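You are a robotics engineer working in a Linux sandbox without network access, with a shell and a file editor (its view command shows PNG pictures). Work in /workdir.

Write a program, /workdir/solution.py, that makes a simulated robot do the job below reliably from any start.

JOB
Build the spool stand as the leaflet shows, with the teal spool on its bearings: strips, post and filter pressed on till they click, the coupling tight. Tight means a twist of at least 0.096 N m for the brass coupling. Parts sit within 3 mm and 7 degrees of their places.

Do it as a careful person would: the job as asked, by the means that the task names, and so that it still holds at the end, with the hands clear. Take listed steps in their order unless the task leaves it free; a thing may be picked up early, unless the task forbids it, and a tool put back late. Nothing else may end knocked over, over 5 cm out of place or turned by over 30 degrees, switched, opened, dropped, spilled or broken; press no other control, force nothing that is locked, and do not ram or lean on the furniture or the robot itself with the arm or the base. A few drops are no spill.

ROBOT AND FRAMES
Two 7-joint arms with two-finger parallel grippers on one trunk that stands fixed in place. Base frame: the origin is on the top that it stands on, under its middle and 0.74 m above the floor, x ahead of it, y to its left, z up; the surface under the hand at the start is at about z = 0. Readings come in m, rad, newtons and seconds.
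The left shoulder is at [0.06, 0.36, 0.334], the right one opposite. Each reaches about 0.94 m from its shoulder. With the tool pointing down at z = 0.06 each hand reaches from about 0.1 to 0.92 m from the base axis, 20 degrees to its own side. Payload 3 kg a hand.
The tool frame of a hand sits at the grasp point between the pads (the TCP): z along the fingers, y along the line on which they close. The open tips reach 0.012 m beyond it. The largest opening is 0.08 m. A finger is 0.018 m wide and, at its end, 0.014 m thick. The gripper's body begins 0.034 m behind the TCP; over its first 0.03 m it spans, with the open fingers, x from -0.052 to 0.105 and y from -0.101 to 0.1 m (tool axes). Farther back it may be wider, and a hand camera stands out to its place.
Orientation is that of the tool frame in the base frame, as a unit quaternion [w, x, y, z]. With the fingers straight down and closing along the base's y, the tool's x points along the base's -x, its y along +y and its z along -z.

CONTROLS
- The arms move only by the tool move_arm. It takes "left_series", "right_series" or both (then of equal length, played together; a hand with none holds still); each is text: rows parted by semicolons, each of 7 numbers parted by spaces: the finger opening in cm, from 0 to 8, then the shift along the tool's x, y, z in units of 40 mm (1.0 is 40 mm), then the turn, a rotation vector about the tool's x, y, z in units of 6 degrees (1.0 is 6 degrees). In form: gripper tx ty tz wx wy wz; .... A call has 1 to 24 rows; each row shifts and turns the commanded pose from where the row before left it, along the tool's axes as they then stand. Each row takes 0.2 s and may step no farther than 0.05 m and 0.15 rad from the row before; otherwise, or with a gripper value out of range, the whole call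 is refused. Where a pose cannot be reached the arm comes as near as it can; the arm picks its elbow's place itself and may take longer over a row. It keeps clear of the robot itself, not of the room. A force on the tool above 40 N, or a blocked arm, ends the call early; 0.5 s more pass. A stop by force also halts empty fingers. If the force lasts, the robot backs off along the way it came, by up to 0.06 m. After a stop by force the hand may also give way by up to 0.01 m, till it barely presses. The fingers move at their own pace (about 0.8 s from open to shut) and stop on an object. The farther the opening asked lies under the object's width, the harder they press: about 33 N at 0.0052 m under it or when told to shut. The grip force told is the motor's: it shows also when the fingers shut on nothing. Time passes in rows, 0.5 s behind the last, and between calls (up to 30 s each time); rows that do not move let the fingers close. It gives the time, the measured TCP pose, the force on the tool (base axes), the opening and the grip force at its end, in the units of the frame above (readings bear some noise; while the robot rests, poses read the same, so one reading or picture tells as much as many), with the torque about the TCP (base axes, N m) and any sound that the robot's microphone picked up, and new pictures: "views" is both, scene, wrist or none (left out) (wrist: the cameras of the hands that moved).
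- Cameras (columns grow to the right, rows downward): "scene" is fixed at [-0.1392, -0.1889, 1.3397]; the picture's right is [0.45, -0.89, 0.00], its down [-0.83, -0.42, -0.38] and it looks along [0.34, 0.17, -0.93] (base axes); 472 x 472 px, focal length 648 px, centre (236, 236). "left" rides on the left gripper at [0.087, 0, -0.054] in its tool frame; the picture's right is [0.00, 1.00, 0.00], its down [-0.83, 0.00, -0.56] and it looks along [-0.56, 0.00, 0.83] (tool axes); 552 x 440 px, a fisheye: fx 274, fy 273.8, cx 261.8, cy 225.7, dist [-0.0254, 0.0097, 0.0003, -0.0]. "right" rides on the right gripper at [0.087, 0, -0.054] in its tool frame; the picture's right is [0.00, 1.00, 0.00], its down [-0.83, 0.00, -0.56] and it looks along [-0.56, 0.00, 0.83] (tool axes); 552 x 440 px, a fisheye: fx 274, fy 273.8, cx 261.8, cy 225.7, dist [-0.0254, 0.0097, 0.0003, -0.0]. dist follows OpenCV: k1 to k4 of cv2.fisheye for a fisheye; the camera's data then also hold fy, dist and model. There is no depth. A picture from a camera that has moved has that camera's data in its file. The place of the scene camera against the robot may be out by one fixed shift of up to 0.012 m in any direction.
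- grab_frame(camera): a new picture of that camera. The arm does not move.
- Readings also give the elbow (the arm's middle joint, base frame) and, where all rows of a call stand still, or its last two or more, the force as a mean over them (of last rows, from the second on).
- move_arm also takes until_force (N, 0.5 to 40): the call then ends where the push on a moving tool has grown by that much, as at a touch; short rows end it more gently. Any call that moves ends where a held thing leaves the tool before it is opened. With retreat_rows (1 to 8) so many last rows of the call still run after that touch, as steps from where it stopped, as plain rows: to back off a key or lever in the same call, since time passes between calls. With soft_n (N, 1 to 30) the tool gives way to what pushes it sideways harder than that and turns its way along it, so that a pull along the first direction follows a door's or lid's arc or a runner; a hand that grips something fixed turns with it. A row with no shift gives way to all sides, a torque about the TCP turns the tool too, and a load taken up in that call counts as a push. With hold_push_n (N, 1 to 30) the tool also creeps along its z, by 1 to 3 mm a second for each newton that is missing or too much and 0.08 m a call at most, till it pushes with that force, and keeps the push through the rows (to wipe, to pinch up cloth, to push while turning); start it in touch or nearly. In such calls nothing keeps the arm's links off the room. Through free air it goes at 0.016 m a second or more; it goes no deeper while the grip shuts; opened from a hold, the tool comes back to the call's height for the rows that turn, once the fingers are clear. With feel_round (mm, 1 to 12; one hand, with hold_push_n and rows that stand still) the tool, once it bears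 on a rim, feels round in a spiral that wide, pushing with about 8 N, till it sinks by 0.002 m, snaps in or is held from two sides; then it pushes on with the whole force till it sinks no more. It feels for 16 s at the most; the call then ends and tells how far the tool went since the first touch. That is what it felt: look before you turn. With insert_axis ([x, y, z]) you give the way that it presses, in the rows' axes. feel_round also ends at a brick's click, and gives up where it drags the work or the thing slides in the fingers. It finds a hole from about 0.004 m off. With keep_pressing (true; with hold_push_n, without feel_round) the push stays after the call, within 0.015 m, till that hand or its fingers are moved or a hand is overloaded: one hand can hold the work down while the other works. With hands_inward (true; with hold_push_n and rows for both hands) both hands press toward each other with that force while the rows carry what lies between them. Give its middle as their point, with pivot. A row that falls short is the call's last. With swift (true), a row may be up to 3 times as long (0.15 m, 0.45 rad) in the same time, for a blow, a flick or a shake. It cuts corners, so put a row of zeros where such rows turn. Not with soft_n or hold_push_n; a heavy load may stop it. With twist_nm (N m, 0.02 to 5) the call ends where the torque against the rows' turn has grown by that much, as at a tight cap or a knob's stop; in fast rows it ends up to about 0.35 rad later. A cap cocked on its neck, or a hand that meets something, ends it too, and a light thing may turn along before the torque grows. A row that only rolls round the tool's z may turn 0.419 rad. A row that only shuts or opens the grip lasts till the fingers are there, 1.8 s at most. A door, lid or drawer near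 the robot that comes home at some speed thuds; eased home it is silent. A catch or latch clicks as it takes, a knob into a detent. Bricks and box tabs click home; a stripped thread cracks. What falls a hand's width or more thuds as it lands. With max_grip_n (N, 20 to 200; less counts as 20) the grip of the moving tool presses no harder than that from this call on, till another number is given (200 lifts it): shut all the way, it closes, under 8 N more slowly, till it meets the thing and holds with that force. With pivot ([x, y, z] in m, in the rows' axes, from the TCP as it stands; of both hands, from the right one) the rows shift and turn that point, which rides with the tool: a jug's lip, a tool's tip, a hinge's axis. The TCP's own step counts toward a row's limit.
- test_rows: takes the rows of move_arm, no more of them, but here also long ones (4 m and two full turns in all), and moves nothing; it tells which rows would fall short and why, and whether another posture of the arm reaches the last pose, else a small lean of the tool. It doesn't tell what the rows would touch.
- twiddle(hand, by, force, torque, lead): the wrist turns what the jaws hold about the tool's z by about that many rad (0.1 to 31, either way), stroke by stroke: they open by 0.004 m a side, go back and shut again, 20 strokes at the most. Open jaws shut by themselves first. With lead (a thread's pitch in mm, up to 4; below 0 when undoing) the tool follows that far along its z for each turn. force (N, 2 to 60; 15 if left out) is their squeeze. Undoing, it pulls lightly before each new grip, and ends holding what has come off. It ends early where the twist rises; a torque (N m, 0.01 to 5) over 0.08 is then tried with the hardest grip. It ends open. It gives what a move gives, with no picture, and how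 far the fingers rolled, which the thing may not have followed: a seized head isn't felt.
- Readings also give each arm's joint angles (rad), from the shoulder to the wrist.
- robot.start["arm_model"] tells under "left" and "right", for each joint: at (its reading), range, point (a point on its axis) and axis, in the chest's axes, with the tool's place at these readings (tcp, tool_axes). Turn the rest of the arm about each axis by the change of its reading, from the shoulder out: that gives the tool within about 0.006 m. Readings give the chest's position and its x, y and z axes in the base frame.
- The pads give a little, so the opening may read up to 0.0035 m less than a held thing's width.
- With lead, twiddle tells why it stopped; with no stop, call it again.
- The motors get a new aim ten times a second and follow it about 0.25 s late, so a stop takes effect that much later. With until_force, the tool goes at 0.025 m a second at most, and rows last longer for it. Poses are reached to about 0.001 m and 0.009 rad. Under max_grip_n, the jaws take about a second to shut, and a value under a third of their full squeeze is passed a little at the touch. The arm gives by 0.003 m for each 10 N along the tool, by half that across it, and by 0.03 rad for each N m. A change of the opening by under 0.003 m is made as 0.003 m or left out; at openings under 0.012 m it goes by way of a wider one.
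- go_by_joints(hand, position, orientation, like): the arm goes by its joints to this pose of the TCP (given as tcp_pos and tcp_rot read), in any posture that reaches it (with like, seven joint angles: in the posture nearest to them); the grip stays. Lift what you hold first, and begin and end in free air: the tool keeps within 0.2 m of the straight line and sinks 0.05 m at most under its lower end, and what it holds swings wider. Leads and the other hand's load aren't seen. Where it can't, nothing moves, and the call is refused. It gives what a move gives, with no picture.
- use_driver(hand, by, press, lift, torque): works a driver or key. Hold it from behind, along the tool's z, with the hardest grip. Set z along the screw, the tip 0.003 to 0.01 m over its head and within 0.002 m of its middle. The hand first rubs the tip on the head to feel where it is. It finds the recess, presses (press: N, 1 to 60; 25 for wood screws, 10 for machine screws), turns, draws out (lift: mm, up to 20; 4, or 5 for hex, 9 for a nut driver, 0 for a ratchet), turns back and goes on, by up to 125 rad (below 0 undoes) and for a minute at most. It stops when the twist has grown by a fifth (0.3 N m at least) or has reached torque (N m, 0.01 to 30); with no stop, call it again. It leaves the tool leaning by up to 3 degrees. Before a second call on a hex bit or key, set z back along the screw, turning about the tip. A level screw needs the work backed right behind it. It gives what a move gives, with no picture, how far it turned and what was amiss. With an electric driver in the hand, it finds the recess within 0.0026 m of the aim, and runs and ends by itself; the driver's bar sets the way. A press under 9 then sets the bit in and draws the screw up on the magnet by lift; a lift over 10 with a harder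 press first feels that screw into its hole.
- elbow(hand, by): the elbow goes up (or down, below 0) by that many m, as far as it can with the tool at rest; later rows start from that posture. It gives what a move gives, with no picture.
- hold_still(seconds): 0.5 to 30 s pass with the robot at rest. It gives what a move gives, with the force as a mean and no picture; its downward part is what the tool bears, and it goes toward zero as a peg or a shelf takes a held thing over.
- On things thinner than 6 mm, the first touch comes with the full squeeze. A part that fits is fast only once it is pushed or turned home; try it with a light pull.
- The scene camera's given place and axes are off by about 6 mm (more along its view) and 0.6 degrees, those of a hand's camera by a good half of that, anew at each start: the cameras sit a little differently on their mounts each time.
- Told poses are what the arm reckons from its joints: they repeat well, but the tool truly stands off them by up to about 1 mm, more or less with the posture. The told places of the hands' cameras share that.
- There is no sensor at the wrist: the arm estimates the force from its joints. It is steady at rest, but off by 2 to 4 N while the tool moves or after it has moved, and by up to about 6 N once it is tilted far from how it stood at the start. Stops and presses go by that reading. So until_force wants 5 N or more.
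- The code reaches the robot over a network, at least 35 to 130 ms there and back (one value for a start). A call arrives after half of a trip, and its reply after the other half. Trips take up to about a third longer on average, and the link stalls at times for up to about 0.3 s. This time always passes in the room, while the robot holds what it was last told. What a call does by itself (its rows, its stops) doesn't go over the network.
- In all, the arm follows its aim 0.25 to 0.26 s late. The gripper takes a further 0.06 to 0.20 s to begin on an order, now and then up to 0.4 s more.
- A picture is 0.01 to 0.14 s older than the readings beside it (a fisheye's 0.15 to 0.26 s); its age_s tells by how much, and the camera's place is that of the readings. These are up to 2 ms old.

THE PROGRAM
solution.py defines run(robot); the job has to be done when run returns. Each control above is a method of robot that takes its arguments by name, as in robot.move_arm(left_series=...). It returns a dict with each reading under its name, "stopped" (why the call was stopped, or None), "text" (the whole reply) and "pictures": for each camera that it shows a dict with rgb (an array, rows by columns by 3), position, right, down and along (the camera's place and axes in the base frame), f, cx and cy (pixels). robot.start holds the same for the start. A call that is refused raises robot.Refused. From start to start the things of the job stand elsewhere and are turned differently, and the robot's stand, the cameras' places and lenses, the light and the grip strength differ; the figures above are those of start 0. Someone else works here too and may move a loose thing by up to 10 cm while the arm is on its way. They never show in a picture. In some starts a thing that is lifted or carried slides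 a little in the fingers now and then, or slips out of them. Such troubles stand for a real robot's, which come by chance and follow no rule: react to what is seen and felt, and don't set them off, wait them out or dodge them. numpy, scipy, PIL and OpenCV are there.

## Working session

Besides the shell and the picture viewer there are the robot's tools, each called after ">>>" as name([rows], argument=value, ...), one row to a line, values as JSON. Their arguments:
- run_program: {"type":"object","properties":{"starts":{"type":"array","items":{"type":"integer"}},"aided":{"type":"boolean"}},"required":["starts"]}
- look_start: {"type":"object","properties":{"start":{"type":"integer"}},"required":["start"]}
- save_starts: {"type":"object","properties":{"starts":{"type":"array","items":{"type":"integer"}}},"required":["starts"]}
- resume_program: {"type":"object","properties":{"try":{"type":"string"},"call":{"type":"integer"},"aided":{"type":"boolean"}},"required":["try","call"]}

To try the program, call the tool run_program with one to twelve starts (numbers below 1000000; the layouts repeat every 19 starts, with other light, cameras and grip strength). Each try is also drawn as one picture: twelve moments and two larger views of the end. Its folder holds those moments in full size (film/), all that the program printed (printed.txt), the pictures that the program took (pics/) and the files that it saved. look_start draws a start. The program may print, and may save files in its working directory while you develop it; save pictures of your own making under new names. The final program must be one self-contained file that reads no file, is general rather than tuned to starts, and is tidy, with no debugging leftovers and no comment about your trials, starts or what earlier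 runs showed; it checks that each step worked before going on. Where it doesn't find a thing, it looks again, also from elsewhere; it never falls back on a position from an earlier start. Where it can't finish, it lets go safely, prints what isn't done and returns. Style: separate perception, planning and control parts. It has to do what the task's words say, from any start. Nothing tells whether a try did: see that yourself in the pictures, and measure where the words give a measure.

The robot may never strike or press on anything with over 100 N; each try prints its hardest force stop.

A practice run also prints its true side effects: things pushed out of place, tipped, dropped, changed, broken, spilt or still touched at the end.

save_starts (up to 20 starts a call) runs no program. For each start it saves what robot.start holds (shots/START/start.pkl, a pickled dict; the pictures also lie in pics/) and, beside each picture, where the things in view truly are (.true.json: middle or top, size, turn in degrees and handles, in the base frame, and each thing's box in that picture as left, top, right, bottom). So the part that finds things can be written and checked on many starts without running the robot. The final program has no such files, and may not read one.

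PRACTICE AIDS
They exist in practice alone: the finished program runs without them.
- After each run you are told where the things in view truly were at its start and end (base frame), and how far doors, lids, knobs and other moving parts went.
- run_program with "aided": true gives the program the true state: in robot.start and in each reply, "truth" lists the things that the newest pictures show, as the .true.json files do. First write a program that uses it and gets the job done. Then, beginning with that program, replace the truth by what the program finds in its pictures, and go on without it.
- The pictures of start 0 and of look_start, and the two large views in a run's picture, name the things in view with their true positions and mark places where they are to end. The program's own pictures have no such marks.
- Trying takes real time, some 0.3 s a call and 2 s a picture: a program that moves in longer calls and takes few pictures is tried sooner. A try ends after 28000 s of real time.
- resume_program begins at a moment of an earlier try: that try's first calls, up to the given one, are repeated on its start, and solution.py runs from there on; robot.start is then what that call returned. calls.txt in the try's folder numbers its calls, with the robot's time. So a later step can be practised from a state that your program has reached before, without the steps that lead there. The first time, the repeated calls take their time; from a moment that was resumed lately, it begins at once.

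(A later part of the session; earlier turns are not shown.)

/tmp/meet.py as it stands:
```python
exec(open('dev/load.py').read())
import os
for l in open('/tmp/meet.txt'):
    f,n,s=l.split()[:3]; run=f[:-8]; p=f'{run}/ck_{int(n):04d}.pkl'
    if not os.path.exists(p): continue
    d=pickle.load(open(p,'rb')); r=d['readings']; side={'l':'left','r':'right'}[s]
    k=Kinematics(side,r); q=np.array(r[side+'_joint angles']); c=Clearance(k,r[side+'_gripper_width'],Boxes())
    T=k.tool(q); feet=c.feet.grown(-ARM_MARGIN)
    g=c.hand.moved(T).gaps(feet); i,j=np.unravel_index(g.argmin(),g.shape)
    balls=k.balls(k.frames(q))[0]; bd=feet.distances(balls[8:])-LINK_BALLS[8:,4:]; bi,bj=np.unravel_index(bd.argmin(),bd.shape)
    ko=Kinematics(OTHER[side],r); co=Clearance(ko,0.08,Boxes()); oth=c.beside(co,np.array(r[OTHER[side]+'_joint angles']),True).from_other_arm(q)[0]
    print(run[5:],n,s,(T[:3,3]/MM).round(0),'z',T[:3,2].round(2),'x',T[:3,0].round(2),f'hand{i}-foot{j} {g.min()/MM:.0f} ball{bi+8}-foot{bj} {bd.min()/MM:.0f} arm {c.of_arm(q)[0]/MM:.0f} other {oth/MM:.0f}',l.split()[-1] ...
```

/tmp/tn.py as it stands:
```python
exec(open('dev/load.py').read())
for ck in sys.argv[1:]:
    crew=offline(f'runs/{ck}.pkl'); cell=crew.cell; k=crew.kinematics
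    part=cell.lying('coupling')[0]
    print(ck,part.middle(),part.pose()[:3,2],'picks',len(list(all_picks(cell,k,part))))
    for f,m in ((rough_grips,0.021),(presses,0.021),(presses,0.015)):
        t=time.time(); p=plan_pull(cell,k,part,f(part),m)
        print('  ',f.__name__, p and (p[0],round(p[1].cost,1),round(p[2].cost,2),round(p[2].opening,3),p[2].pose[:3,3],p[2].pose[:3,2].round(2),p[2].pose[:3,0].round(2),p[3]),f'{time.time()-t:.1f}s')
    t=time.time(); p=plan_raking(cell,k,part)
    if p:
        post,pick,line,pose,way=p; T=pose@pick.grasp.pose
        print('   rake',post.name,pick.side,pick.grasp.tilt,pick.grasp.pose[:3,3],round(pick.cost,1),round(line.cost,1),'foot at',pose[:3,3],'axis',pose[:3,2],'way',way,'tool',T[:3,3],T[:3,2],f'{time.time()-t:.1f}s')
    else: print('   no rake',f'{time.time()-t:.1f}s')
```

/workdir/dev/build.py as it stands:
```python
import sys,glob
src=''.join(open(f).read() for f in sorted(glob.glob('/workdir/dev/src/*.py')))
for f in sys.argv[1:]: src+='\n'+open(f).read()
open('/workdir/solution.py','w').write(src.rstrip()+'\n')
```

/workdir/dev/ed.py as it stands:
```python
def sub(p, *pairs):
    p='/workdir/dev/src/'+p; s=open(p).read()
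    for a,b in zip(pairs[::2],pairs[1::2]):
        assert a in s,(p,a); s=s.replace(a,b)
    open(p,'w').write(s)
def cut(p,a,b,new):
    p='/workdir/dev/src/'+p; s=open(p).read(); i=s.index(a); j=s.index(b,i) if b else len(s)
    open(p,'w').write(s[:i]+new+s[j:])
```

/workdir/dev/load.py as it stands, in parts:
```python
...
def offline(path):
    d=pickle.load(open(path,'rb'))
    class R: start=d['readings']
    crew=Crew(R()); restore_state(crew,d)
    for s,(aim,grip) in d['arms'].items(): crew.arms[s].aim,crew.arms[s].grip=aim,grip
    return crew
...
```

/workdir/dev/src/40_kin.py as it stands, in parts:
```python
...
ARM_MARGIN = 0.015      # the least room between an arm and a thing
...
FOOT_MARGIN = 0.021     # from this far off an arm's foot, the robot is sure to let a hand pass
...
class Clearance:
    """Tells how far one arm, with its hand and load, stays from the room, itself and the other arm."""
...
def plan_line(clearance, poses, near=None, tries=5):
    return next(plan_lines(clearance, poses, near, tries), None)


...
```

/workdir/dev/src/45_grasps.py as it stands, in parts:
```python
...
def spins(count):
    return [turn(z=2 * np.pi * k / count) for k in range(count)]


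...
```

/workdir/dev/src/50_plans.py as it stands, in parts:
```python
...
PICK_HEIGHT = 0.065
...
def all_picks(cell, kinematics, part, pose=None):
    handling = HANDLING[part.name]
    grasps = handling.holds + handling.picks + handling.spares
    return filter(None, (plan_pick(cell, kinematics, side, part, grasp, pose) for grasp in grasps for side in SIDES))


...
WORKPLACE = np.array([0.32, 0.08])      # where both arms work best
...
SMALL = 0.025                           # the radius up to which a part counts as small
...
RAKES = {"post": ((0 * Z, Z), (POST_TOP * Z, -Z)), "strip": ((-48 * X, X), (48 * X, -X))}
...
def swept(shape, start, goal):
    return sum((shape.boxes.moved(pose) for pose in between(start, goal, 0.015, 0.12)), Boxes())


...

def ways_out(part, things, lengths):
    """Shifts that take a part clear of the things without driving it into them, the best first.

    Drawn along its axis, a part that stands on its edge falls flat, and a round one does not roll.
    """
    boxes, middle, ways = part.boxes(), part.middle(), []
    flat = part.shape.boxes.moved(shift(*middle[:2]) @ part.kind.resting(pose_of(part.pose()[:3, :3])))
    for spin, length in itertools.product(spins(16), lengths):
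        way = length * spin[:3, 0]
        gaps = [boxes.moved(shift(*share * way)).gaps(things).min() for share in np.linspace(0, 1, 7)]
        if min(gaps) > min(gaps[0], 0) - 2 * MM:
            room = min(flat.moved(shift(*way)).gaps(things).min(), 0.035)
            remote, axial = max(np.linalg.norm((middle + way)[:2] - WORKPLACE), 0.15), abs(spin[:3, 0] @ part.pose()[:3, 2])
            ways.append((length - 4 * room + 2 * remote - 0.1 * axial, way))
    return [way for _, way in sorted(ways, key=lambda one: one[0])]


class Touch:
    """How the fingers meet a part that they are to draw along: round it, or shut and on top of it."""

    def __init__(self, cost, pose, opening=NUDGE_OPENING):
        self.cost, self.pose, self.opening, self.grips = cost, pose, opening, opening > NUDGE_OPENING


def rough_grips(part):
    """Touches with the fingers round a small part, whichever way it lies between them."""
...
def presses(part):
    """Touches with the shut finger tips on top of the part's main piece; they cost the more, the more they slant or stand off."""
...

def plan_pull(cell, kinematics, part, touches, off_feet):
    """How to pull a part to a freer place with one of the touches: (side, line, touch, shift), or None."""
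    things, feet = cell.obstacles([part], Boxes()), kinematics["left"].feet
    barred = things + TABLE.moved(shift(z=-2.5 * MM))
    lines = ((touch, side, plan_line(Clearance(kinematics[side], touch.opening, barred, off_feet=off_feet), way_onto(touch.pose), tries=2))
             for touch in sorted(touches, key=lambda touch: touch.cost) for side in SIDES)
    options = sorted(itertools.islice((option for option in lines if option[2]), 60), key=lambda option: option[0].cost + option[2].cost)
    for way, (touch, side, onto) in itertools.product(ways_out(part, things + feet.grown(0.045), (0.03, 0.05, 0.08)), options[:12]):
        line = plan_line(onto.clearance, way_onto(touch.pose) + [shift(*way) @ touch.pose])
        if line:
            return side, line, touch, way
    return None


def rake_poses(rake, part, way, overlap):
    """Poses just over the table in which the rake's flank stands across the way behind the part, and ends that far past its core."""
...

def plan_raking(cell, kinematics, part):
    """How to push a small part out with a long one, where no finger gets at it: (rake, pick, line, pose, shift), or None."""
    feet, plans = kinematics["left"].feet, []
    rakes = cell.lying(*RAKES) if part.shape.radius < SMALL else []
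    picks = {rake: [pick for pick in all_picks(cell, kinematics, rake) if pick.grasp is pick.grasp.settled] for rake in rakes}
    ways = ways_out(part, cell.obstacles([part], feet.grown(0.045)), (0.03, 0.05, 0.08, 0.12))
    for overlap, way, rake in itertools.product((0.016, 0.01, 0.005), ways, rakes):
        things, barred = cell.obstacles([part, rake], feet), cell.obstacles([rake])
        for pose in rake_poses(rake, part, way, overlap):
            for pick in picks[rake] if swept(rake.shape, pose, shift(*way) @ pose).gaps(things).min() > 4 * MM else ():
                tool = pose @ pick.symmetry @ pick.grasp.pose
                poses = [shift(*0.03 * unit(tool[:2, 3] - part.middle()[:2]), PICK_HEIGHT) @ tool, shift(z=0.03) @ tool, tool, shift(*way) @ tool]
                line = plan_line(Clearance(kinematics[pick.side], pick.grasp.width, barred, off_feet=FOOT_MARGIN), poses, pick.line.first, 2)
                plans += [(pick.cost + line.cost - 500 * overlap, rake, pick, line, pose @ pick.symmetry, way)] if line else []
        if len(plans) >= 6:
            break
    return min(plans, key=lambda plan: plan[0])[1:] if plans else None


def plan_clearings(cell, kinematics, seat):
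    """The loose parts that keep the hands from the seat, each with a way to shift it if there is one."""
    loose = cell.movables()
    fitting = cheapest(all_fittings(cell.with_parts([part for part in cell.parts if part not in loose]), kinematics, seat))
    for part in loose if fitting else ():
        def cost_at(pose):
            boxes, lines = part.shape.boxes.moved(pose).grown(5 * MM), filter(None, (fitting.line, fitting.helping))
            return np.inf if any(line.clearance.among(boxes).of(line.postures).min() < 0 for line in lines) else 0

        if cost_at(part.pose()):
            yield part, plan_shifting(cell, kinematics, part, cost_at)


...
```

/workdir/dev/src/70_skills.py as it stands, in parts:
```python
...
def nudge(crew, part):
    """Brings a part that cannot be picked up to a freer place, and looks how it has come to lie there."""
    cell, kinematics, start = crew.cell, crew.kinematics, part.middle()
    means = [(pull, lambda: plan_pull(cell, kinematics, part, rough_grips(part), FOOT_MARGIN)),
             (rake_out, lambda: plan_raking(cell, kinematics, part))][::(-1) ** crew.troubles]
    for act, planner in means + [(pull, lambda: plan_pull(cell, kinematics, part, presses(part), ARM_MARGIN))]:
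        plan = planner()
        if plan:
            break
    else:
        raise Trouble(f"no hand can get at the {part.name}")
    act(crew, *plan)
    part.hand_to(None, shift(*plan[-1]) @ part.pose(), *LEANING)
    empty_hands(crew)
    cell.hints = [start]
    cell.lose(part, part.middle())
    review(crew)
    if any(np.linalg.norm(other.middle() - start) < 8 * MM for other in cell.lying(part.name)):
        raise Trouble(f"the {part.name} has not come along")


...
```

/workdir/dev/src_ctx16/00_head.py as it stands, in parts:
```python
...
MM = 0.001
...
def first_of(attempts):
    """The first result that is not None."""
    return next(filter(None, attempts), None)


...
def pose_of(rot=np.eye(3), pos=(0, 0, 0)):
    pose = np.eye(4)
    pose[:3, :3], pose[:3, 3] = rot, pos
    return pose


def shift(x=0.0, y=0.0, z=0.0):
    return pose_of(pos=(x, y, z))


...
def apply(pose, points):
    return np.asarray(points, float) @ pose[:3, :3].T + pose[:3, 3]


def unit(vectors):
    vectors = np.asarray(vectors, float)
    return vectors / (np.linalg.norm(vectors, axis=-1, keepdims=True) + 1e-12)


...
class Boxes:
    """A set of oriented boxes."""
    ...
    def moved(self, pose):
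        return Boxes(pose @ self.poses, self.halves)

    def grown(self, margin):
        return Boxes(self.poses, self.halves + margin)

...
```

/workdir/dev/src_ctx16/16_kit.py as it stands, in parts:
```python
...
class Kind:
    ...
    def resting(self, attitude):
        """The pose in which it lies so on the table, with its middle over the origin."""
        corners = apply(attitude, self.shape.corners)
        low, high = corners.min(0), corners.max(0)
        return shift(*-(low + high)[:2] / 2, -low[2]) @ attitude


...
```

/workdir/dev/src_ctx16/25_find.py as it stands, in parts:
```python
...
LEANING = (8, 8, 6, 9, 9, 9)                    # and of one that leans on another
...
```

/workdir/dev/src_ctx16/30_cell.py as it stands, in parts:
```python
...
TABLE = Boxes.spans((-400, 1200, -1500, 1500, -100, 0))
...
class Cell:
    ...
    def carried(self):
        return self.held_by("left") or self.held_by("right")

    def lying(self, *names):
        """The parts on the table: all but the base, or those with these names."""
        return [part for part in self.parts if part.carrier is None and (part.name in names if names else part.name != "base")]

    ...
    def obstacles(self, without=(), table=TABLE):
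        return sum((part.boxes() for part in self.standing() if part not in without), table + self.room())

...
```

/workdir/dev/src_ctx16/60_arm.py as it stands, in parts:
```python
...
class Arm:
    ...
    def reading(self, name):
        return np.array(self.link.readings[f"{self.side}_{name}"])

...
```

```bash
cd /workdir; export OMP_NUM_THREADS=1 OPENBLAS_NUM_THREADS=1; cat > /tmp/e.py <<'E'
exec(open('dev/ed.py').read())
cut('50_plans.py','def ways_out(','class Touch:','''def ways_out(cell, kinematics, part):
    """Shifts that take a part clear of the other things without driving it into them; first those after which it can be picked up.

    Drawn along its axis, a part that stands on its edge falls flat, and a round one does not roll.
    """
    things, boxes, middle, ways = cell.obstacles([part], kinematics["left"].feet.grown(0.045)), part.boxes(), part.middle(), []
    flat = shift(*middle[:2]) @ part.kind.resting(pose_of(part.pose()[:3, :3]))
    for spin, length in itertools.product(spins(16), (0.03, 0.05, 0.08, 0.12)):
        way = length * spin[:3, 0]
        gaps = [boxes.moved(shift(*share * way)).gaps(things).min() for share in np.linspace(0, 1, 9)]
        if min(gaps) > min(gaps[0], 0) - 2 * MM:
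            room = min(part.shape.boxes.moved(shift(*way) @ flat).gaps(things).min(), 0.035)
            remote, axial = max(np.linalg.norm((middle + way)[:2] - WORKPLACE), 0.15), abs(spin[:3, 0] @ part.pose()[:3, 2])
            stuck = part.spread is not LEANING and not any(all_picks(cell, kinematics, part, shift(*way) @ flat))
            ways.append((stuck + length - 4 * room + 2 * remote - 0.1 * axial, way))
    return [way for _, way in sorted(ways, key=lambda one: one[0])]


''')
sub('50_plans.py',"def plan_pull(cell, kinematics, part, touches, off_feet):","def plan_pull(cell, kinematics, part, ways, touches, off_feet):",
'How to pull a part to a freer place with one of the touches: (side, line, touch, shift), or None.','How to pull a part one of the ways with one of the touches: (side, line, touch, way), or None.',
"""    things, feet = cell.obstacles([part], Boxes()), kinematics["left"].feet
    barred = things + TABLE.moved(shift(z=-2.5 * MM))
    lines = ((touch, side, plan_line(Clearance(kinematics[side], touch.opening, barred,""","""    things = cell.obstacles([part], TABLE.moved(shift(z=-2.5 * MM)))
    lines = ((touch, side, plan_line(Clearance(kinematics[side], touch.opening, things,""",
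"itertools.product(ways_out(part, things + feet.grown(0.045), (0.03, 0.05, 0.08)), options[:12])","itertools.product(ways, options[:12])")
cut('50_plans.py','def plan_raking(','def plan_clearings(','''def plan_raking(cell, kinematics, part, ways):
    """How to push a small part one of the ways with a long one, where no finger gets at it: (rake, pick, line, pose, way), or None."""
    def plans(rake, way, overlap):
        things = cell.obstacles([part, rake], kinematics["left"].feet)
        for pose in rake_poses(rake, part, way, overlap):
            for pick in picks[rake] if swept(rake.shape, pose, shift(*way) @ pose).gaps(things).min() > 3 * MM else ():
                tool = pose @ pick.symmetry @ pick.grasp.pose
                first = shift(*0.03 * unit(tool[:2, 3] - part.middle()[:2]), PICK_HEIGHT) @ tool
                clearance = Clearance(kinematics[pick.side], pick.grasp.width, cell.obstacles([rake]), off_feet=FOOT_MARGIN)
                line = plan_line(clearance, [first, shift(z=0.03) @ tool, tool, shift(*way) @ tool], pick.line.first, 2)
                if line:
                    yield rake, pick, line, pose @ pick.symmetry, way

    rakes = cell.lying(*RAKES) if part.shape.radius < SMALL else []
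    picks = {rake: [pick for pick in all_picks(cell, kinematics, rake) if pick.grasp is pick.grasp.settled] for rake in rakes}
    return first_of(min(plans(rake, way, overlap), key=lambda plan: plan[1].cost + plan[2].cost, default=None)
                    for way, overlap, rake in itertools.product(ways, (0.016, 0.01, 0.007), rakes))


''')
cut('70_skills.py','    means = [(pull,','        plan = planner()','''    task = cell, kinematics, part, ways_out(cell, kinematics, part)
    means = [(pull, lambda: plan_pull(*task, rough_grips(part), FOOT_MARGIN)), (rake_out, lambda: plan_raking(*task))]
    for act, planner in means[::(-1) ** crew.troubles] + [(pull, lambda: plan_pull(*task, presses(part), ARM_MARGIN))]:
''')
E
python3 /tmp/e.py; sed -i 's/plan_pull(cell,k,part,/plan_pull(cell,k,part,ways,/; s/plan_raking(cell,k,part)/plan_raking(cell,k,part,ways)/; s/    for f,m in ((rough_grips,0.021),(presses,0.021),/    t=time.time(); ways=ways_out(cell,k,part); print(f"{time.time()-t:.1f}s",[(w[:2]*1000).round().tolist() for w in ways[:8]],[len(list(all_picks(cell,k,part,shift(*w)@part.pose()))) for w in ways[:8]])\n    for f,m in ((rough_grips,0.021),/' /tmp/tn.py
(python3 /tmp/tn.py 080_start28/ck_0103 078_start47/ck_0049 080_start66/ck_0048 > /tmp/o1 2>&1 & python3 /tmp/tn.py 080_start74/ck_0105 080_start55/ck_0093 078_start36/ck_0064 > /tmp/o2 2>&1; wait); cat /tmp/o1 /tmp/o2 | cut -c1-260
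```

```text
080_start28/ck_0103 [0.173 0.366 0.009] [ 0.614  0.79  -0.   ] picks 0
5.1s [[46.0, -111.0], [-0.0, -120.0], [85.0, -85.0], [31.0, -74.0], [74.0, 31.0], [50.0, 0.0], [80.0, 0.0], [46.0, -19.0]] [14, 14, 14, 5, 14, 3, 8, 5]
   rough_grips None 0.3s
   presses ('left', np.float64(0.0), 2.75, 0.005, array([0.177, 0.362, 0.029]), array([-0.87,  0.  , -0.5 ]), array([-0.5 ,  0.  ,  0.87]), array([0.074, 0.031, 0.   ])) 1.5s
   rake post left 40 [0.    0.008 0.012] 0.8 0.7 foot at [0.228 0.393 0.013] axis [-1.  0.  0.] way [-0.   -0.08  0.  ] tool [0.215 0.393 0.021] [-0.643 -0.    -0.766] 3.5s
078_start47/ck_0049 [0.173 0.366 0.009] [ 0.629  0.777 -0.   ] picks 0
5.0s [[46.0, -111.0], [-0.0, -120.0], [31.0, -74.0], [74.0, 31.0], [50.0, 0.0], [80.0, 0.0], [46.0, -19.0], [120.0, 0.0]] [20, 11, 4, 11, 3, 7, 4, 34]
   rough_grips None 0.3s
   presses ('left', np.float64(0.0), 2.75, 0.005, array([0.177, 0.362, 0.029]), array([-0.87,  0.  , -0.5 ]), array([-0.5 ,  0.  ,  0.87]), array([0.074, 0.031, 0.   ])) 1.4s
   rake post left 40 [0.    0.008 0.012] 0.8 0.7 foot at [0.228 0.394 0.013] axis [-1.  0.  0.] way [-0.   -0.08  0.  ] tool [0.216 0.394 0.021] [-0.643 -0.    -0.766] 3.6s
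080_start66/ck_0048 [0.173 0.366 0.009] [ 0.651  0.759 -0.   ] picks 0
5.2s [[46.0, -111.0], [-0.0, -120.0], [85.0, -85.0], [31.0, -74.0], [74.0, 31.0], [50.0, 0.0], [80.0, 0.0], [46.0, -19.0]] [22, 10, 11, 8, 11, 5, 7, 4]
   rough_grips None 0.3s
   presses ('left', np.float64(0.0), 2.75, 0.005, array([0.177, 0.362, 0.029]), array([-0.87,  0.  , -0.5 ]), array([-0.5 ,  0.  ,  0.87]), array([0.074, 0.031, 0.   ])) 1.6s
   rake post left 40 [0.    0.008 0.012] 0.8 0.7 foot at [0.228 0.394 0.013] axis [-1.  0.  0.] way [-0.   -0.08  0.  ] tool [0.215 0.394 0.021] [-0.643 -0.    -0.766] 3.5s
080_start74/ck_0105 [0.175 0.301 0.009] [-0.721 -0.693 -0.   ] picks 0
2.3s [[-0.0, -120.0], [-0.0, -80.0], [46.0, -19.0], [46.0, -111.0], [19.0, -46.0], [50.0, 0.0], [-0.0, -50.0], [74.0, -31.0]] [33, 11, 18, 0, 9, 7, 7, 2]
   rough_grips None 0.4s
   presses ('left', np.float64(0.8), 1.67, 0.005, array([0.183, 0.306, 0.033]), array([-0.74, -0.2 , -0.64]), array([-0.62, -0.17,  0.77]), array([-0.  , -0.12,  0.  ])) 2.0s
   no rake 4.2s
080_start55/ck_0093 [0.175 0.301 0.009] [-0.718 -0.696 -0.   ] picks 0
2.4s [[-0.0, -120.0], [-0.0, -80.0], [46.0, -19.0], [46.0, -111.0], [19.0, -46.0], [50.0, 0.0], [-0.0, -50.0], [74.0, -31.0]] [33, 9, 15, 0, 8, 7, 7, 22]
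   rough_grips None 0.3s
   presses ('right', np.float64(0.8), 1.67, 0.005, array([0.182, 0.305, 0.033]), array([-0.77,  0.  , -0.64]), array([-0.64,  0.  ,  0.77]), array([-0.  , -0.08,  0.  ])) 1.9s
   no rake 3.5s
078_start36/ck_0064 [0.175 0.301 0.009] [-0.719 -0.695 -0.   ] picks 0
2.7s [[-0.0, -120.0], [-0.0, -80.0], [46.0, -19.0], [19.0, -46.0], [-0.0, -50.0], [50.0, 0.0], [74.0, -31.0], [35.0, -35.0]] [23, 6, 12, 8, 6, 3, 21, 8]
   rough_grips None 0.3s
   presses ('right', np.float64(0.8), 1.67, 0.005, array([0.183, 0.305, 0.033]), array([-0.77,  0.  , -0.64]), array([-0.64,  0.  ,  0.77]), array([-0.  , -0.08,  0.  ])) 2.1s
   no rake 3.6s
```

```bash
cd /workdir; python3 dev/build.py dev/harness.py; python3 -c "import ast;ast.parse(open('solution.py').read())"
```

```text
(no output)
```

>>> run_program(starts=[28,85,93,36], aided=true)

```text
start 28: the program ran to its end; ended at 1864 s after 1240 calls; force stops 0; side effects: rs cheek is still touched; picture: runs/081_start28/film.png
truly, at the start (base frame, m): white stand base middle [0.181, 0.113, 0.007], turned -46.0 degrees; blue side frame middle [0.47, 0.411, 0.012], turned -97.0 degrees; blue side frame middle [0.388, 0.027, 0.012], turned 112.0 degrees; ball bearing middle [0.211, -0.115, 0.015], turned -91.0 degrees; ball bearing middle [0.253, -0.116, 0.015], turned -91.0 degrees; ball bearing middle [0.295, -0.117, 0.015], turned -91.0 degrees; ball bearing middle [0.337, -0.117, 0.015], turned -91.0 degrees; teal filament spool middle [0.346, -0.195, 0.084], turned 9.0 degrees; yellow cover strip middle [0.362, 0.18, 0.005], turned -109.0 degrees; yellow cover strip middle [0.437, 0.242, 0.005], turned -88.0 degrees; blue guide post middle [0.279, 0.317, 0.01], turned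 -92.0 degrees; pink dust filter middle [0.294, 0.252, 0.011], turned -22.0 degrees; leaflet middle [0.573, 0.075, 0.133], turned -91.0 degrees; grey spool chock middle [0.346, -0.195, 0.011], turned -81.0 degrees; grey bearing holder middle [0.274, -0.116, 0.008], turned -91.0 degrees; blue radio module middle [0.375, -0.345, 0.007], turned -90.0 degrees
truly, at the end (base frame, m): white stand base middle [0.301, 0.121, 0.007], turned -60.0 degrees; blue side frame middle [0.291, 0.087, 0.027], turned 30.0 degrees; blue side frame middle [0.267, 0.13, 0.027], turned -151.0 degrees; ball bearing middle [0.254, 0.062, 0.037], turned -149.0 degrees; ball bearing middle [0.226, 0.11, 0.038], turned -153.0 degrees; ball bearing middle [0.295, -0.117, 0.015], turned -91.0 degrees; ball bearing middle [0.333, 0.105, 0.037], turned 29.0 degrees; teal filament spool middle [0.346, -0.195, 0.084], turned 9.0 degrees; yellow cover strip middle [0.2, 0.33, 0.046], turned -157.0 degrees; yellow cover strip middle [0.437, 0.242, 0.005], turned -88.0 degrees; blue guide post middle [0.297, 0.366, 0.01], turned -53.0 degrees; brass coupling middle [0.173, 0.291, 0.009], turned 21.0 degrees; pink dust filter middle [0.294, 0.252, 0.011], turned -22.0 degrees; leaflet middle [0.584, -0.57, 0.133], turned -90.0 degrees; leaflet middle [0.573, 0.075, 0.133], turned -91.0 degrees
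Trouble: the post is not where it should be.
Trouble: the left arm ended 9 mm short: None.
Trouble: the left arm ended 8 mm short: None.
Trouble: the right arm ended 4 mm short: stopped in row 8 (right hand): the force on the tool changed by as much as was asked; the commanded pose now lies on the row's line, as far along as the tool got.
Trouble: the left arm ended 8 mm short: None.
Trouble: the left arm ended 7 mm short: None.
Trouble: the left arm ended 7 mm short: None.
Trouble: the left arm ended 12 mm short: None.
Trouble: the left arm ended 64 mm short: None.
Trouble: the left arm ended 8 mm short: None.
Trouble: the left arm ended 6 mm short: None.
Trouble: the left arm ended 7 mm short: None.
crashed: SystemError('early stop')
done 5 calls 1222

start 85: the program ran to its end; ended at 1821 s after 1272 calls; force stops 0; side effects: none; picture: runs/081_start85/film.png
truly, at the start (base frame, m): white stand base middle [0.181, 0.113, 0.007], turned -46.0 degrees; blue side frame middle [0.47, 0.411, 0.012], turned -97.0 degrees; blue side frame middle [0.388, 0.027, 0.012], turned 112.0 degrees; ball bearing middle [0.211, -0.115, 0.015], turned -91.0 degrees; ball bearing middle [0.253, -0.116, 0.015], turned -91.0 degrees; ball bearing middle [0.295, -0.117, 0.015], turned -91.0 degrees; ball bearing middle [0.337, -0.117, 0.015], turned -91.0 degrees; teal filament spool middle [0.346, -0.195, 0.084], turned 9.0 degrees; yellow cover strip middle [0.362, 0.18, 0.005], turned -109.0 degrees; yellow cover strip middle [0.437, 0.242, 0.005], turned -88.0 degrees; blue guide post middle [0.279, 0.317, 0.01], turned -92.0 degrees; brass coupling middle [0.173, 0.366, 0.009], turned 52.0 degrees; pink dust filter middle [0.294, 0.252, 0.011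], turned -22.0 degrees; leaflet middle [0.573, 0.075, 0.133], turned -91.0 degrees; grey spool chock middle [0.346, -0.195, 0.011], turned -81.0 degrees; grey bearing holder middle [0.274, -0.116, 0.008], turned -91.0 degrees
truly, at the end (base frame, m): white stand base middle [0.301, 0.122, 0.007], turned -59.0 degrees; blue side frame middle [0.292, 0.087, 0.027], turned 31.0 degrees; blue side frame middle [0.266, 0.13, 0.027], turned -149.0 degrees; ball bearing middle [0.332, 0.108, 0.037], turned -149.0 degrees; ball bearing middle [0.255, 0.061, 0.037], turned -148.0 degrees; teal filament spool middle [0.279, 0.109, 0.116], turned 31.0 degrees; yellow cover strip middle [0.298, 0.077, 0.037], turned 31.0 degrees; yellow cover strip middle [0.26, 0.14, 0.037], turned -149.0 degrees; blue guide post middle [0.366, 0.161, 0.042], turned -59.0 degrees; brass coupling middle [0.366, 0.161, 0.083], turned 159.0 degrees; pink dust filter middle [0.366, 0.161, 0.101], turned -108.0 degrees; leaflet middle [0.573, 0.075, 0.133], turned -91.0 degrees; grey spool chock middle [0.346, -0.195, 0.011], turned -81.0 degrees; blue radio module middle [0.375, -0.345, 0.007], turned -90.0 degrees; grey bearing holder middle [0.274, -0.116, 0.008], turned -91.0 degrees; green motor driver middle [0.315, -0.345, 0.011], turned -90.0 degrees
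done 12 calls 1272

start 93: the program ran to its end; ended at 2860 s after 1875 calls; force stops 0; side effects: none; picture: runs/081_start93/film.png
truly, at the start (base frame, m): white stand base middle [0.336, 0.353, 0.007], turned 102.0 degrees; blue side frame middle [0.217, 0.5, 0.012], turned 6.0 degrees; blue side frame middle [0.352, 0.504, 0.012], turned -86.0 degrees; ball bearing middle [0.227, 0.216, 0.015], turned -92.0 degrees; ball bearing middle [0.269, 0.214, 0.015], turned -92.0 degrees; ball bearing middle [0.311, 0.213, 0.015], turned -92.0 degrees; ball bearing middle [0.353, 0.212, 0.015], turned -92.0 degrees; teal filament spool middle [0.386, 0.11, 0.084], turned -15.0 degrees; yellow cover strip middle [0.421, 0.514, 0.005], turned -93.0 degrees; yellow cover strip middle [0.477, 0.521, 0.005], turned -85.0 degrees; blue guide post middle [0.529, 0.686, 0.01], turned -166.0 degrees; brass coupling middle [0.176, 0.301, 0.009], turned -136.0 degrees; pink dust filter middle [0.17, 0.702, 0.011], turned -75.0 degrees; leaflet middle [0.634, -0.22, 0.133], turned -90.0 degrees; blue radio module middle [0.425, 0.005, 0.007], turned -90.0 degrees; leaflet middle [0.625, 0.409, 0.133], turned -89.0 degrees
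truly, at the end (base frame, m): white stand base middle [0.381, 0.359, 0.007], turned 134.0 degrees; blue side frame middle [0.417, 0.359, 0.027], turned 44.0 degrees; blue side frame middle [0.382, 0.396, 0.027], turned -136.0 degrees; ball bearing middle [0.347, 0.366, 0.037], turned 43.0 degrees; ball bearing middle [0.412, 0.429, 0.037], turned 44.0 degrees; ball bearing middle [0.387, 0.326, 0.037], turned -135.0 degrees; teal filament spool middle [0.399, 0.378, 0.116], turned -136.0 degrees; yellow cover strip middle [0.374, 0.404, 0.037], turned 44.0 degrees; yellow cover strip middle [0.425, 0.351, 0.037], turned 44.0 degrees; blue guide post middle [0.326, 0.306, 0.042], turned 135.0 degrees; brass coupling middle [0.326, 0.306, 0.083], turned -129.0 degrees; pink dust filter middle [0.326, 0.306, 0.101], turned 104.0 degrees; leaflet middle [0.625, 0.409, 0.133], turned -89.0 degrees
Trouble: the pictures of the base do not agree.
Trouble: the right hand is shut and empty.
Trouble: the left arm ended 162 mm short: None.
Trouble: the left arm ended 36 mm short: None.
Trouble: there is no way to the bearing's place.
Trouble: the right hand is shut and empty.
Trouble: the left arm ended 69 mm short: None.
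Trouble: there is no way to the strip's place.
done 12 calls 1863

start 36: the program ran to its end; ended at 2397 s after 1601 calls; force stops 3, the hardest at 40 N; side effects: none; picture: runs/081_start36/film.png
truly, at the start (base frame, m): white stand base middle [0.336, 0.353, 0.007], turned 102.0 degrees; blue side frame middle [0.217, 0.5, 0.012], turned 6.0 degrees; blue side frame middle [0.352, 0.504, 0.012], turned -86.0 degrees; ball bearing middle [0.227, 0.215, 0.015], turned -92.0 degrees; ball bearing middle [0.269, 0.214, 0.015], turned -92.0 degrees; ball bearing middle [0.311, 0.213, 0.015], turned -92.0 degrees; ball bearing middle [0.353, 0.211, 0.015], turned -92.0 degrees; teal filament spool middle [0.386, 0.109, 0.084], turned -15.0 degrees; yellow cover strip middle [0.421, 0.514, 0.005], turned -94.0 degrees; yellow cover strip middle [0.477, 0.52, 0.005], turned -85.0 degrees; blue guide post middle [0.529, 0.686, 0.01], turned -166.0 degrees; brass coupling middle [0.176, 0.301, 0.009], turned -136.0 degrees; pink dust filter middle [0.17, 0.702, 0.011], turned -75.0 degrees; leaflet middle [0.626, 0.409, 0.133], turned -89.0 degrees; blue radio module middle [0.425, 0.005, 0.007], turned -90.0 degrees; green motor driver middle [0.415, -0.05, 0.011], turned -90.0 degrees
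truly, at the end (base frame, m): white stand base middle [0.352, 0.357, 0.007], turned 121.0 degrees; blue side frame middle [0.388, 0.349, 0.027], turned 31.0 degrees; blue side frame middle [0.361, 0.392, 0.027], turned -149.0 degrees; ball bearing middle [0.398, 0.418, 0.037], turned -176.0 degrees; teal filament spool middle [0.374, 0.371, 0.116], turned -148.0 degrees; yellow cover strip middle [0.355, 0.401, 0.037], turned -149.0 degrees; yellow cover strip middle [0.394, 0.339, 0.037], turned -149.0 degrees; blue guide post middle [0.288, 0.317, 0.042], turned -58.0 degrees; brass coupling middle [0.288, 0.317, 0.083], turned -88.0 degrees; pink dust filter middle [0.288, 0.317, 0.101], turned 1.0 degrees; leaflet middle [0.626, 0.409, 0.133], turned -89.0 degrees
Trouble: there is no way to put the coupling down.
Trouble: there is no way to the strip's place.
Trouble: the base has not come to its place.
Trouble: the base has not come to its place.
Trouble: the right hand is shut and empty.
done 12 calls 1600
```

```bash
cd /workdir; for s in 28 85; do echo == $s; grep ">>\|TROUBLE\|LOSE\|enter" runs/081_start$s/log.txt | grep -v "look_at\|back_off\|review" | cut -c1-170 | sed -n '14,200p' | head -$([ $s = 28 ] && echo 90 || echo 22); done
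```

```text
== 28
[47] enter coupling mid [0.173 0.366 0.009] up [-0.  1. -0.] 
[47] >> place_base
[47] >> pick_up strip right tilt-15 c0.1
[64] >> lay strip 
[75] >> slide base right tilt-12 c0.1 
[93] >> nudge coupling
[93] >> rake_out post left tilt40 c0.8   
[93] >> pick_up post left tilt40 c0.8
[105] TROUBLE the post is not where it should be @ sight:2338<come_down:2449<pick_up:2460
[120] LOSE post [0.279 0.317 0.01 ]
[120] enter post mid [0.296 0.366 0.01 ] up [-0.  1. -0.] 
[132] >> nudge coupling
[132] >> rake_out post left tilt40 c0.8   
[132] >> pick_up post left tilt40 c0.8
[156] >> put_back post
[156] >> lay post 
[165] LOSE coupling [0.173 0.286 0.009]
[175] enter coupling mid [0.173 0.292 0.009] up [-0.  1. -0.] 
[200] >> nudge coupling
[200] >> rake_out strip left tilt35 c1.5   
[200] >> pick_up strip left tilt35 c1.5
[221] TROUBLE the left arm ended 9 mm short: None @ reach:2201<rake_out:2535
[259] >> do_step ('frame', 1)
[259] >> put_back strip
[259] >> lay strip 
[270] >> pick_up frame left tilt-20 c2.0
[287] >> hand_over frame tilt0 [ 0. 13.  4.]
[314] >> bring ('frame', 1) right tilt0 c0.2
[341] >> nudge coupling
[341] >> rake_out strip left tilt-15 c0.1   
[341] >> pick_up strip left tilt-15 c0.1
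[365] TROUBLE the left arm ended 8 mm short: None @ reach:2201<rake_out:2535
[406] >> put_back strip
[406] >> lay strip 
[418] >> nudge coupling
[418] >> rake_out strip right tilt-15 c0.2   
[418] >> pick_up strip right tilt-15 c0.2
[442] TROUBLE the right arm ended 4 mm short: stopped in row 8 (right hand): the force on the tool changed by as much as was asked; the commanded pose now lies on the row
[478] >> do_step ('frame', -1)
[478] >> put_back strip
[478] >> lay strip 
[491] >> pick_up frame left tilt20 c0.1
[509] >> lay frame 
[520] >> pick_up frame left tilt-20 c0.8
[536] >> hand_over frame tilt0 [ 0. 13.  4.]
[562] >> bring ('frame', -1) right tilt0 c0.1
[589] >> nudge coupling
[589] >> rake_out strip left tilt-15 c0.1   
[589] >> pick_up strip left tilt-15 c0.1
[618] TROUBLE the left arm ended 8 mm short: None @ reach:2201<rake_out:2535
[661] >> put_back strip
[661] >> lay strip 
[671] >> nudge coupling
[671] >> rake_out strip left tilt-15 c1.0   
[671] >> pick_up strip left tilt-15 c1.0
[693] TROUBLE the left arm ended 7 mm short: None @ reach:2201<rake_out:2535
[725] >> do_step ('bearing', 1, 1)
[725] >> put_back strip
[725] >> lay strip 
[735] >> pick_up bearing left tilt-24 c0.5
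[754] >> hand_over bearing tilt-30 [  0.   5. -11.]
[778] >> bring ('bearing', 1, 1) right tilt-30 c0.6
[821] >> nudge coupling
[821] >> rake_out strip left tilt-15 c0.1   
[821] >> pick_up strip left tilt-15 c0.1
[847] TROUBLE the left arm ended 7 mm short: None @ reach:2201<rake_out:2535
[868] >> put_back strip
[868] >> lay strip 
[878] >> do_step ('bearing', 1, -1)
[878] >> pick_up bearing right tilt-24 c1.1
[896] >> hand_over bearing tilt-30 [  0.   5. -11.]
[920] >> bring ('bearing', 1, -1) left tilt-30 c0.7
[962] >> nudge coupling
[962] >> rake_out strip left tilt-15 c0.1   
[962] >> pick_up strip left tilt-15 c0.1
[989] TROUBLE the left arm ended 8 mm short: None @ reach:2201<rake_out:2535
[1018] >> put_back strip
[1018] >> lay strip 
[1031] >> nudge coupling
[1031] >> rake_out strip left tilt-15 c0.2   
[1031] >> pick_up strip left tilt-15 c0.2
[1051] TROUBLE the left arm ended 6 mm short: None @ reach:2201<rake_out:2535
[1104] >> do_step ('bearing', -1, 1)
[1104] >> put_back strip
[1104] >> lay strip 
[1114] >> pick_up bearing left tilt-12 c0.1
[1137] >> hand_over bearing tilt-20 [ 0.  4. -9.]
[1160] >> bring ('bearing', -1, 1) right tilt-20 c3.1
[1198] >> nudge coupling
[1198] >> rake_out strip left tilt-15 c0.1   
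== 85
[45] enter coupling mid [0.172 0.366 0.009] up [-0.  1. -0.] 
[45] >> place_base
[45] >> pick_up strip right tilt-15 c0.1
[62] >> lay strip 
[73] >> slide base right tilt-12 c0.1 
[92] >> nudge coupling
[92] >> rake_out post left tilt40 c0.8   
[92] >> pick_up post left tilt40 c0.8
[117] >> put_back post
[117] >> lay post 
[126] LOSE coupling [0.172 0.286 0.009]
[135] enter coupling mid [0.171 0.292 0.009] up [ 0.  1. -0.] 
[158] >> nudge coupling
[158] >> rake_out post right tilt-28 c0.3   
[158] >> pick_up post right tilt-28 c0.3
[186] >> put_back post
[186] >> lay post 
[198] LOSE coupling [0.17  0.171 0.009]
[214] enter coupling mid [0.173 0.174 0.009] up [-0.  1. -0.] 
[239] >> do_step ('frame', 1)
[239] >> pick_up frame left tilt-10 c0.0
[256] >> hand_over frame tilt0 [ 0. 13.  4.]
```

```bash
cd /workdir; sed -n 2530,2537p solution.py; L=runs/081_start28/log.txt; for n in 220 221 364 365 441 442 617 618 693 847; do grep "^\[$n\]   t" $L | cut -c1-300 | head -3; done; for n in 0221 0365 0618 0693 0847 0989 1051; do echo "runs/081_start28/log.txt $((10#$n)) l 0"; done > /tmp/meet.txt; python3 /tmp/meet.py; grep ">>\|TROUBLE\|LOSE\|enter" $L | tail -12 | cut -c1-200
```

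```text
    """Picks up the rake and pushes it from that pose along the way."""
    pick_up(crew, rake, pick)
    arm, tool = crew.arms[pick.side], pose @ inverse(rake.place.pose)
    crew.travel(pick.side, line)
    arm.way_out, crew.cell.hints = [shift(z=0.03) @ tool, arm.aim], [pose[:3, 3]]
    arm.reach(arm.way_out[0])
    arm.reach(tool, step=0.004, until_force=8)
    arm.advance(way, step=0.005, until_force=10)
[220]   t=352.4 move l [264.1 329.   84.1] F [ 0.5  1.  -1.1] w27.4 g29   
[221]   t=353.3 move l [245.4 317.7  51.5] F [20.3  2.2 -2.2] w27.8 g29   
[364]   t=555.4 move l [239.1 359.7  83.5] F [ 6.4 -4.9 -3.3] w27.4 g29   
[365]   t=556.3 move l [224.7 340.6  46.3] F [ 24.2   3.5 -10.1] w27.8 g29   
[441]   t=688.3 move r [243.8 317.4  49.9] F [8.9 1.2 2.9] w27.4 g29   
[442]   t=690.7 move r [240.6 316.6  22.8] F [ 3.2 -1.3  0.9] w27.4 g29 {'until_force': 8}  stopped in row 8 (right hand): the force on the tool changed by as much as was asked; the commanded pose now lies on the row's line, as far along as the tool got
[617]   t=918.2 move l [240.2 361.8  83.4] F [ 7.  -2.3 -4.1] w27.6 g29   
[618]   t=919.2 move l [224.7 343.4  46.8] F [22.6  4.  -7.3] w27.4 g29   
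[693]   t=1050.7 move l [224.2 341.4  46. ] F [26.4  4.  -8.9] w27.8 g29   
[847]   t=1275.3 move l [224.7 341.1  47.1] F [23.9  3.  -7.3] w27.6 g29   
081_start28 221 l [245. 318.  51.] z [-0.56  0.01 -0.83] x [-0.83  0.01  0.56] hand3-foot3 44 ball22-foot3 109 arm 94 other 261 0
081_start28 365 l [225. 341.  46.] z [-0.23 -0.08 -0.97] x [ 0.9   0.37 -0.24] hand5-foot3 30 ball20-foot3 64 arm 49 other 267 0
081_start28 618 l [224. 343.  47.] z [-0.24 -0.08 -0.97] x [ 0.89  0.38 -0.25] hand5-foot3 30 ball20-foot3 65 arm 50 other 275 0
081_start28 693 l [224. 341.  46.] z [-0.23 -0.09 -0.97] x [ 0.89  0.38 -0.25] hand5-foot3 29 ball20-foot3 63 arm 48 other 266 0
081_start28 847 l [225. 341.  47.] z [-0.23 -0.09 -0.97] x [ 0.89  0.38 -0.24] hand5-foot3 30 ball20-foot3 63 arm 48 other 267 0
081_start28 989 l [226. 340.  47.] z [-0.23 -0.09 -0.97] x [ 0.89  0.37 -0.25] hand5-foot3 31 ball20-foot3 65 arm 50 other 438 0
081_start28 1051 l [224. 341.  46.] z [-0.23 -0.08 -0.97] x [ 0.89  0.39 -0.24] hand5-foot3 29 ball20-foot3 63 arm 48 other 446 0
[1104] >> do_step ('bearing', -1, 1)
[1104] >> put_back strip
[1104] >> lay strip 
[1114] >> pick_up bearing left tilt-12 c0.1
[1137] >> hand_over bearing tilt-20 [ 0.  4. -9.]
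[1160] >> bring ('bearing', -1, 1) right tilt-20 c3.1
[1198] >> nudge coupling
[1198] >> rake_out strip left tilt-15 c0.1   
[1198] >> pick_up strip left tilt-15 c0.1
[1222] TROUBLE the left arm ended 7 mm short: None @ reach:2201<rake_out:2535
[1222] >> back_off
    if name == 'back_off' and TROUBLES[0] >= MAX_TROUBLES and len(CREW[0].cell.done) < 12: raise SystemError('early stop')
```

```bash
cd /workdir; for s in 93 36; do echo == $s; grep ">>\|TROUBLE\|LOSE\|enter" runs/081_start$s/log.txt | grep -v "look_at\|back_off\|review\|hand_over\|bring" | cut -c1-150 | awk '/place_base/{f=1} f' | grep -B2 -A3 "TROUBLE\|nudge" | head -$([ $s = 93 ] && echo 64 || echo 50); done
```

```text
== 93
[100] >> place_base
[100] >> slide base left tilt0 c0.1 
[120] >> nudge coupling
[134] LOSE coupling [0.176 0.181 0.009]
[167] enter coupling mid [0.185 0.291 0.009] up [-0.  1. -0.] 
[183] >> pick_up coupling right tilt-20 c4.0
[204] >> lay coupling 
[206] TROUBLE the right hand is shut and empty @ check_grip:2171<swing:2244<go:2316<lay:2479
[206] LOSE coupling [0.228 0.268 0.195]
[226] enter coupling mid [0.225 0.253 0.009] up [ 0.  1. -0.] 
[242] >> pick_up coupling right tilt-20 c1.2
--
[345] >> pick_up frame left tilt-20 c4.0
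[366] >> lay frame 
[369] TROUBLE the left arm ended 162 mm short: None @ reach:2201<swing:2241<go:2316<lay:2479
[391] >> do_step ('frame', -1)
[391] >> put_back frame
[391] >> lay frame 
--
[661] >> pick_up bearing left tilt-24 c1.3
[738] >> do_step ('bearing', -1, -1)
[738] TROUBLE there is no way to the bearing's place @ make_room:2652<take:2662<fetch:2686<do_step:3015
[773] >> place_base
[773] >> pick_up strip left tilt0 c0.1
[791] >> lay strip 
--
[1098] >> pick_up strip left tilt-15 c1.7
[1197] >> do_step ('strip', -1)
[1197] TROUBLE there is no way to the strip's place @ make_room:2652<take:2662<fetch:2686<do_step:3015
[1230] >> place_base
[1230] >> slide base right tilt0 c0.3 
[1250] >> do_step ('strip', -1)
[1250] >> nudge strip
[1266] LOSE strip [0.442 0.557 0.004]
[1280] enter strip mid [0.463 0.542 0.004] up [-0.  0.  1.] 
[1293] >> nudge strip
[1305] LOSE strip [0.435 0.554 0.004]
[1319] enter strip mid [0.444 0.55  0.004] up [-0.  0.  1.] 
[1332] >> pick_up strip left tilt-15 c0.3
== 36
[45] >> place_base
[45] >> slide base left tilt-20 c0.0 
[64] >> nudge coupling
[80] LOSE coupling [0.175 0.221 0.009]
[100] enter coupling mid [0.184 0.289 0.009] up [ 0.  1. -0.] 
[132] >> pick_up coupling right tilt-28 c2.1
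[154] >> lay coupling 
[154] TROUBLE there is no way to put the coupling down @ lay:2477
[194] >> do_step ('frame', 1)
[194] >> put_back coupling
[194] >> lay coupling 
--
[674] >> pick_up bearing right tilt-12 c0.9
[755] >> do_step ('strip', 1)
[755] TROUBLE there is no way to the strip's place @ make_room:2652<take:2662<fetch:2686<do_step:3015
[785] >> place_base
[785] >> pick_up strip left tilt0 c0.1
[801] >> lay strip 
[809] >> slide base right tilt0 c2.0 
[829] TROUBLE the base has not come to its place @ place_base:2627
[849] >> place_base
[849] >> pick_up strip left tilt20 c0.1
[867] >> lay strip 
[878] >> slide base right tilt0 c2.2 
[899] TROUBLE the base has not come to its place @ place_base:2627
[919] >> place_base
[919] >> slide base right tilt0 c5.3 
[937] >> do_step ('strip', 1)
--
[1496] >> do_step ('spool',)
[1496] >> pick_up spool right tilt20 c0.1
[1513] TROUBLE the right hand is shut and empty @ check_grip:2171<play:2188<line:2194<leave:2221<pick_up:2464
[1513] LOSE spool [0.391 0.108 0.21 ]
[1531] enter spool mid [0.387 0.111 0.08 ] up [ 0.  1. -0.] 
[1546] >> do_step ('spool',)
```

```bash
cd /workdir; export OMP_NUM_THREADS=1; cat > /tmp/c.py <<'E'
exec(open('dev/load.py').read())
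for n in ('0221','0365','0442','0618','0693','0847','0989','1051'):
    crew=offline(f'runs/081_start28/ck_{n}.pkl'); cell=crew.cell; p=cell.carried(); a=crew.arms[p.carrier]
    P=a.pose@p.place.pose; ends=apply(P,np.array([(45,0,4.5),(-45,0,4.5)])*MM); e=ends[np.argmin(ends[:,0])]
    feet=a.kinematics.feet
    print(n,'round end centre',(e/MM).round(1),'r from axis',round(np.linalg.norm(e[:2]-crew.kinematics['left'].shoulder[:2])/MM-14,1),'gap',round(p.shape.boxes.moved(P).gaps(feet).min()/MM,1),'F',a.reading('wrist_force'),'T',a.reading('ft_torque'),'aim',(a.aim[:3,3]/MM).round(0),crew.kinematics['left'].shoulder)
E
python3 /tmp/c.py; L=runs/081_start28/log.txt; grep -E "^\[(15[0-6]|21[6-9]|22[0-3])\]   t" $L | cut -c1-200; grep -E "^\[(11[0-7]|18[0-6])\]   t" runs/081_start85/log.txt | cut -c1-200
```

```text
0221 round end centre [163.7 318.7  37.9] r from axis 97.6 gap 13.1 F [20.3  2.2 -2.2] T [ 0.09  0.09 -0.28] aim [240. 318.  50.] [0.06  0.36  0.334]
0365 round end centre [152.5 310.9  34.2] r from axis 90.7 gap 2.2 F [ 24.2   3.5 -10.1] T [ 0.02 -0.05  0.47] aim [220. 339.  48.] [0.06  0.36  0.334]
0442 round end centre [162.5 316.7  11.8] r from axis 97.3 gap 15.3 F [ 3.2 -1.3  0.9] T [-0.03  0.07  0.15] aim [241. 317.  23.] [0.06  0.36  0.334]
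0618 round end centre [152.2 313.1  35.8] r from axis 89.4 gap 1.8 F [22.6  4.  -7.3] T [ 0.11 -0.1   0.37] aim [221. 341.  48.] [0.06  0.36  0.334]
0693 round end centre [151.8 311.2  34.5] r from axis 90.0 gap 1.5 F [26.4  4.  -8.9] T [0.16 0.25 0.37] aim [220. 340.  47.] [0.06  0.36  0.334]
0847 round end centre [152.5 311.   35.7] r from axis 90.7 gap 2.2 F [23.9  3.  -7.3] T [0.13 0.26 0.29] aim [221. 340.  48.] [0.06  0.36  0.334]
0989 round end centre [153.4 310.4  35.8] r from axis 91.8 gap 3.1 F [22.8  4.3 -5.5] T [-0.01  0.38  0.27] aim [222. 339.  48.] [0.06  0.36  0.334]
1051 round end centre [151.8 310.6  35.2] r from axis 90.3 gap 1.5 F [ 22.3   3.1 -10.8] T [0.06 0.03 0.33] aim [221. 340.  48.] [0.06  0.36  0.334]
[150]   t=254.9 go_b l [240.3 409.8 189.7] F [-0.5 -1.6 -1.3] w25.6 g29   
[151]   t=256.2 move l [239.6 410.   86.1] F [-1.   0.3 -2.2] w25.6 g30   
[152]   t=257.2 move l [215.4 393.7  51.8] F [ 1.9  0.4 -1.4] w25.6 g29   
[153]   t=259.4 move l [215.  393.7  21.6] F [ 1.  -1.6 -2.7] w25.6 g30 {'until_force': 8}  
[154]   t=263.3 move l [215.  313.8  21.6] F [ 1.4 -1.1 -2.4] w25.6 g29 {'until_force': 10}  
[155]   t=264.7 move l [215.1 314.   37.9] F [ 0.2  0.9 -2.8] w25.6 g29   
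[156]   t=265.7 move l [215.3 314.   86.7] F [ 0.6 -0.8 -2.3] w25.6 g29   
[218]   t=349.4 move l [392.  367.4 190.3] F [ 1.3  0.4 -2.8] w27.4 g29   
[219]   t=351.0 go_b l [264.3 328.6 190.2] F [ 0.8 -1.3 -1.6] w27.4 g30   
[220]   t=352.4 move l [264.1 329.   84.1] F [ 0.5  1.  -1.1] w27.4 g29   
[221]   t=353.3 move l [245.4 317.7  51.5] F [20.3  2.2 -2.2] w27.8 g29   
[222]   t=354.1 move l [244.7 317.7  50.8] F [24.6  2.6 -2.3] w27.6 g28   
[223]   t=355.3 move l [257.4 329.9  82.3] F [ 0.4 -1.5 -2.9] w27.4 g29   
[111]   t=196.2 go_b l [243.5 410.1 189.9] F [-0.1 -0.5 -1.7] w25.4 g38   
[112]   t=197.6 move l [244.  410.4  86.6] F [-2.  -1.5 -1. ] w25.4 g38   
[113]   t=198.6 move l [217.2 394.1  51.2] F [-0.8 -0.3  0.3] w25.4 g39   
[114]   t=200.8 move l [217.9 394.   21.4] F [-1.4 -1.5  0.4] w25.4 g38 {'until_force': 8}  
[115]   t=204.9 move l [218.3 314.2  20.8] F [-1.   1.8 -0.7] w25.4 g38 {'until_force': 10}  
[116]   t=206.3 move l [218.  314.1  36.3] F [-2.1 -0.6 -2. ] w25.4 g37   
[117]   t=207.3 move l [217.3 314.2  85.6] F [-0.6 -1.5 -1.3] w25.4 g39   
[180]   t=309.3 go_b r [236.8 332.  189.7] F [1.1 0.8 0.3] w25.4 g38   
[181]   t=310.7 move r [236.4 333.   86.6] F [-0.5 -0.1  1.2] w25.4 g38   
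[182]   t=311.7 move r [210.5 316.2  48.8] F [ 4.3 -0.2  0.9] w25.4 g38   
[183]   t=314.0 move r [208.6 317.4  21.6] F [1.2 1.  6. ] w25.4 g38 {'until_force': 8}  
[184]   t=319.4 move r [209.8 197.6  21.4] F [1.3 2.8 4.8] w25.4 g38 {'until_force': 10}  
[185]   t=320.8 move r [209.2 196.1  35.1] F [ 2.   2.7 -0.4] w25.4 g38   
[186]   t=321.8 move r [209.1 196.8  84.9] F [ 0.  -0.2 -0.5] w25.4 g38   
```

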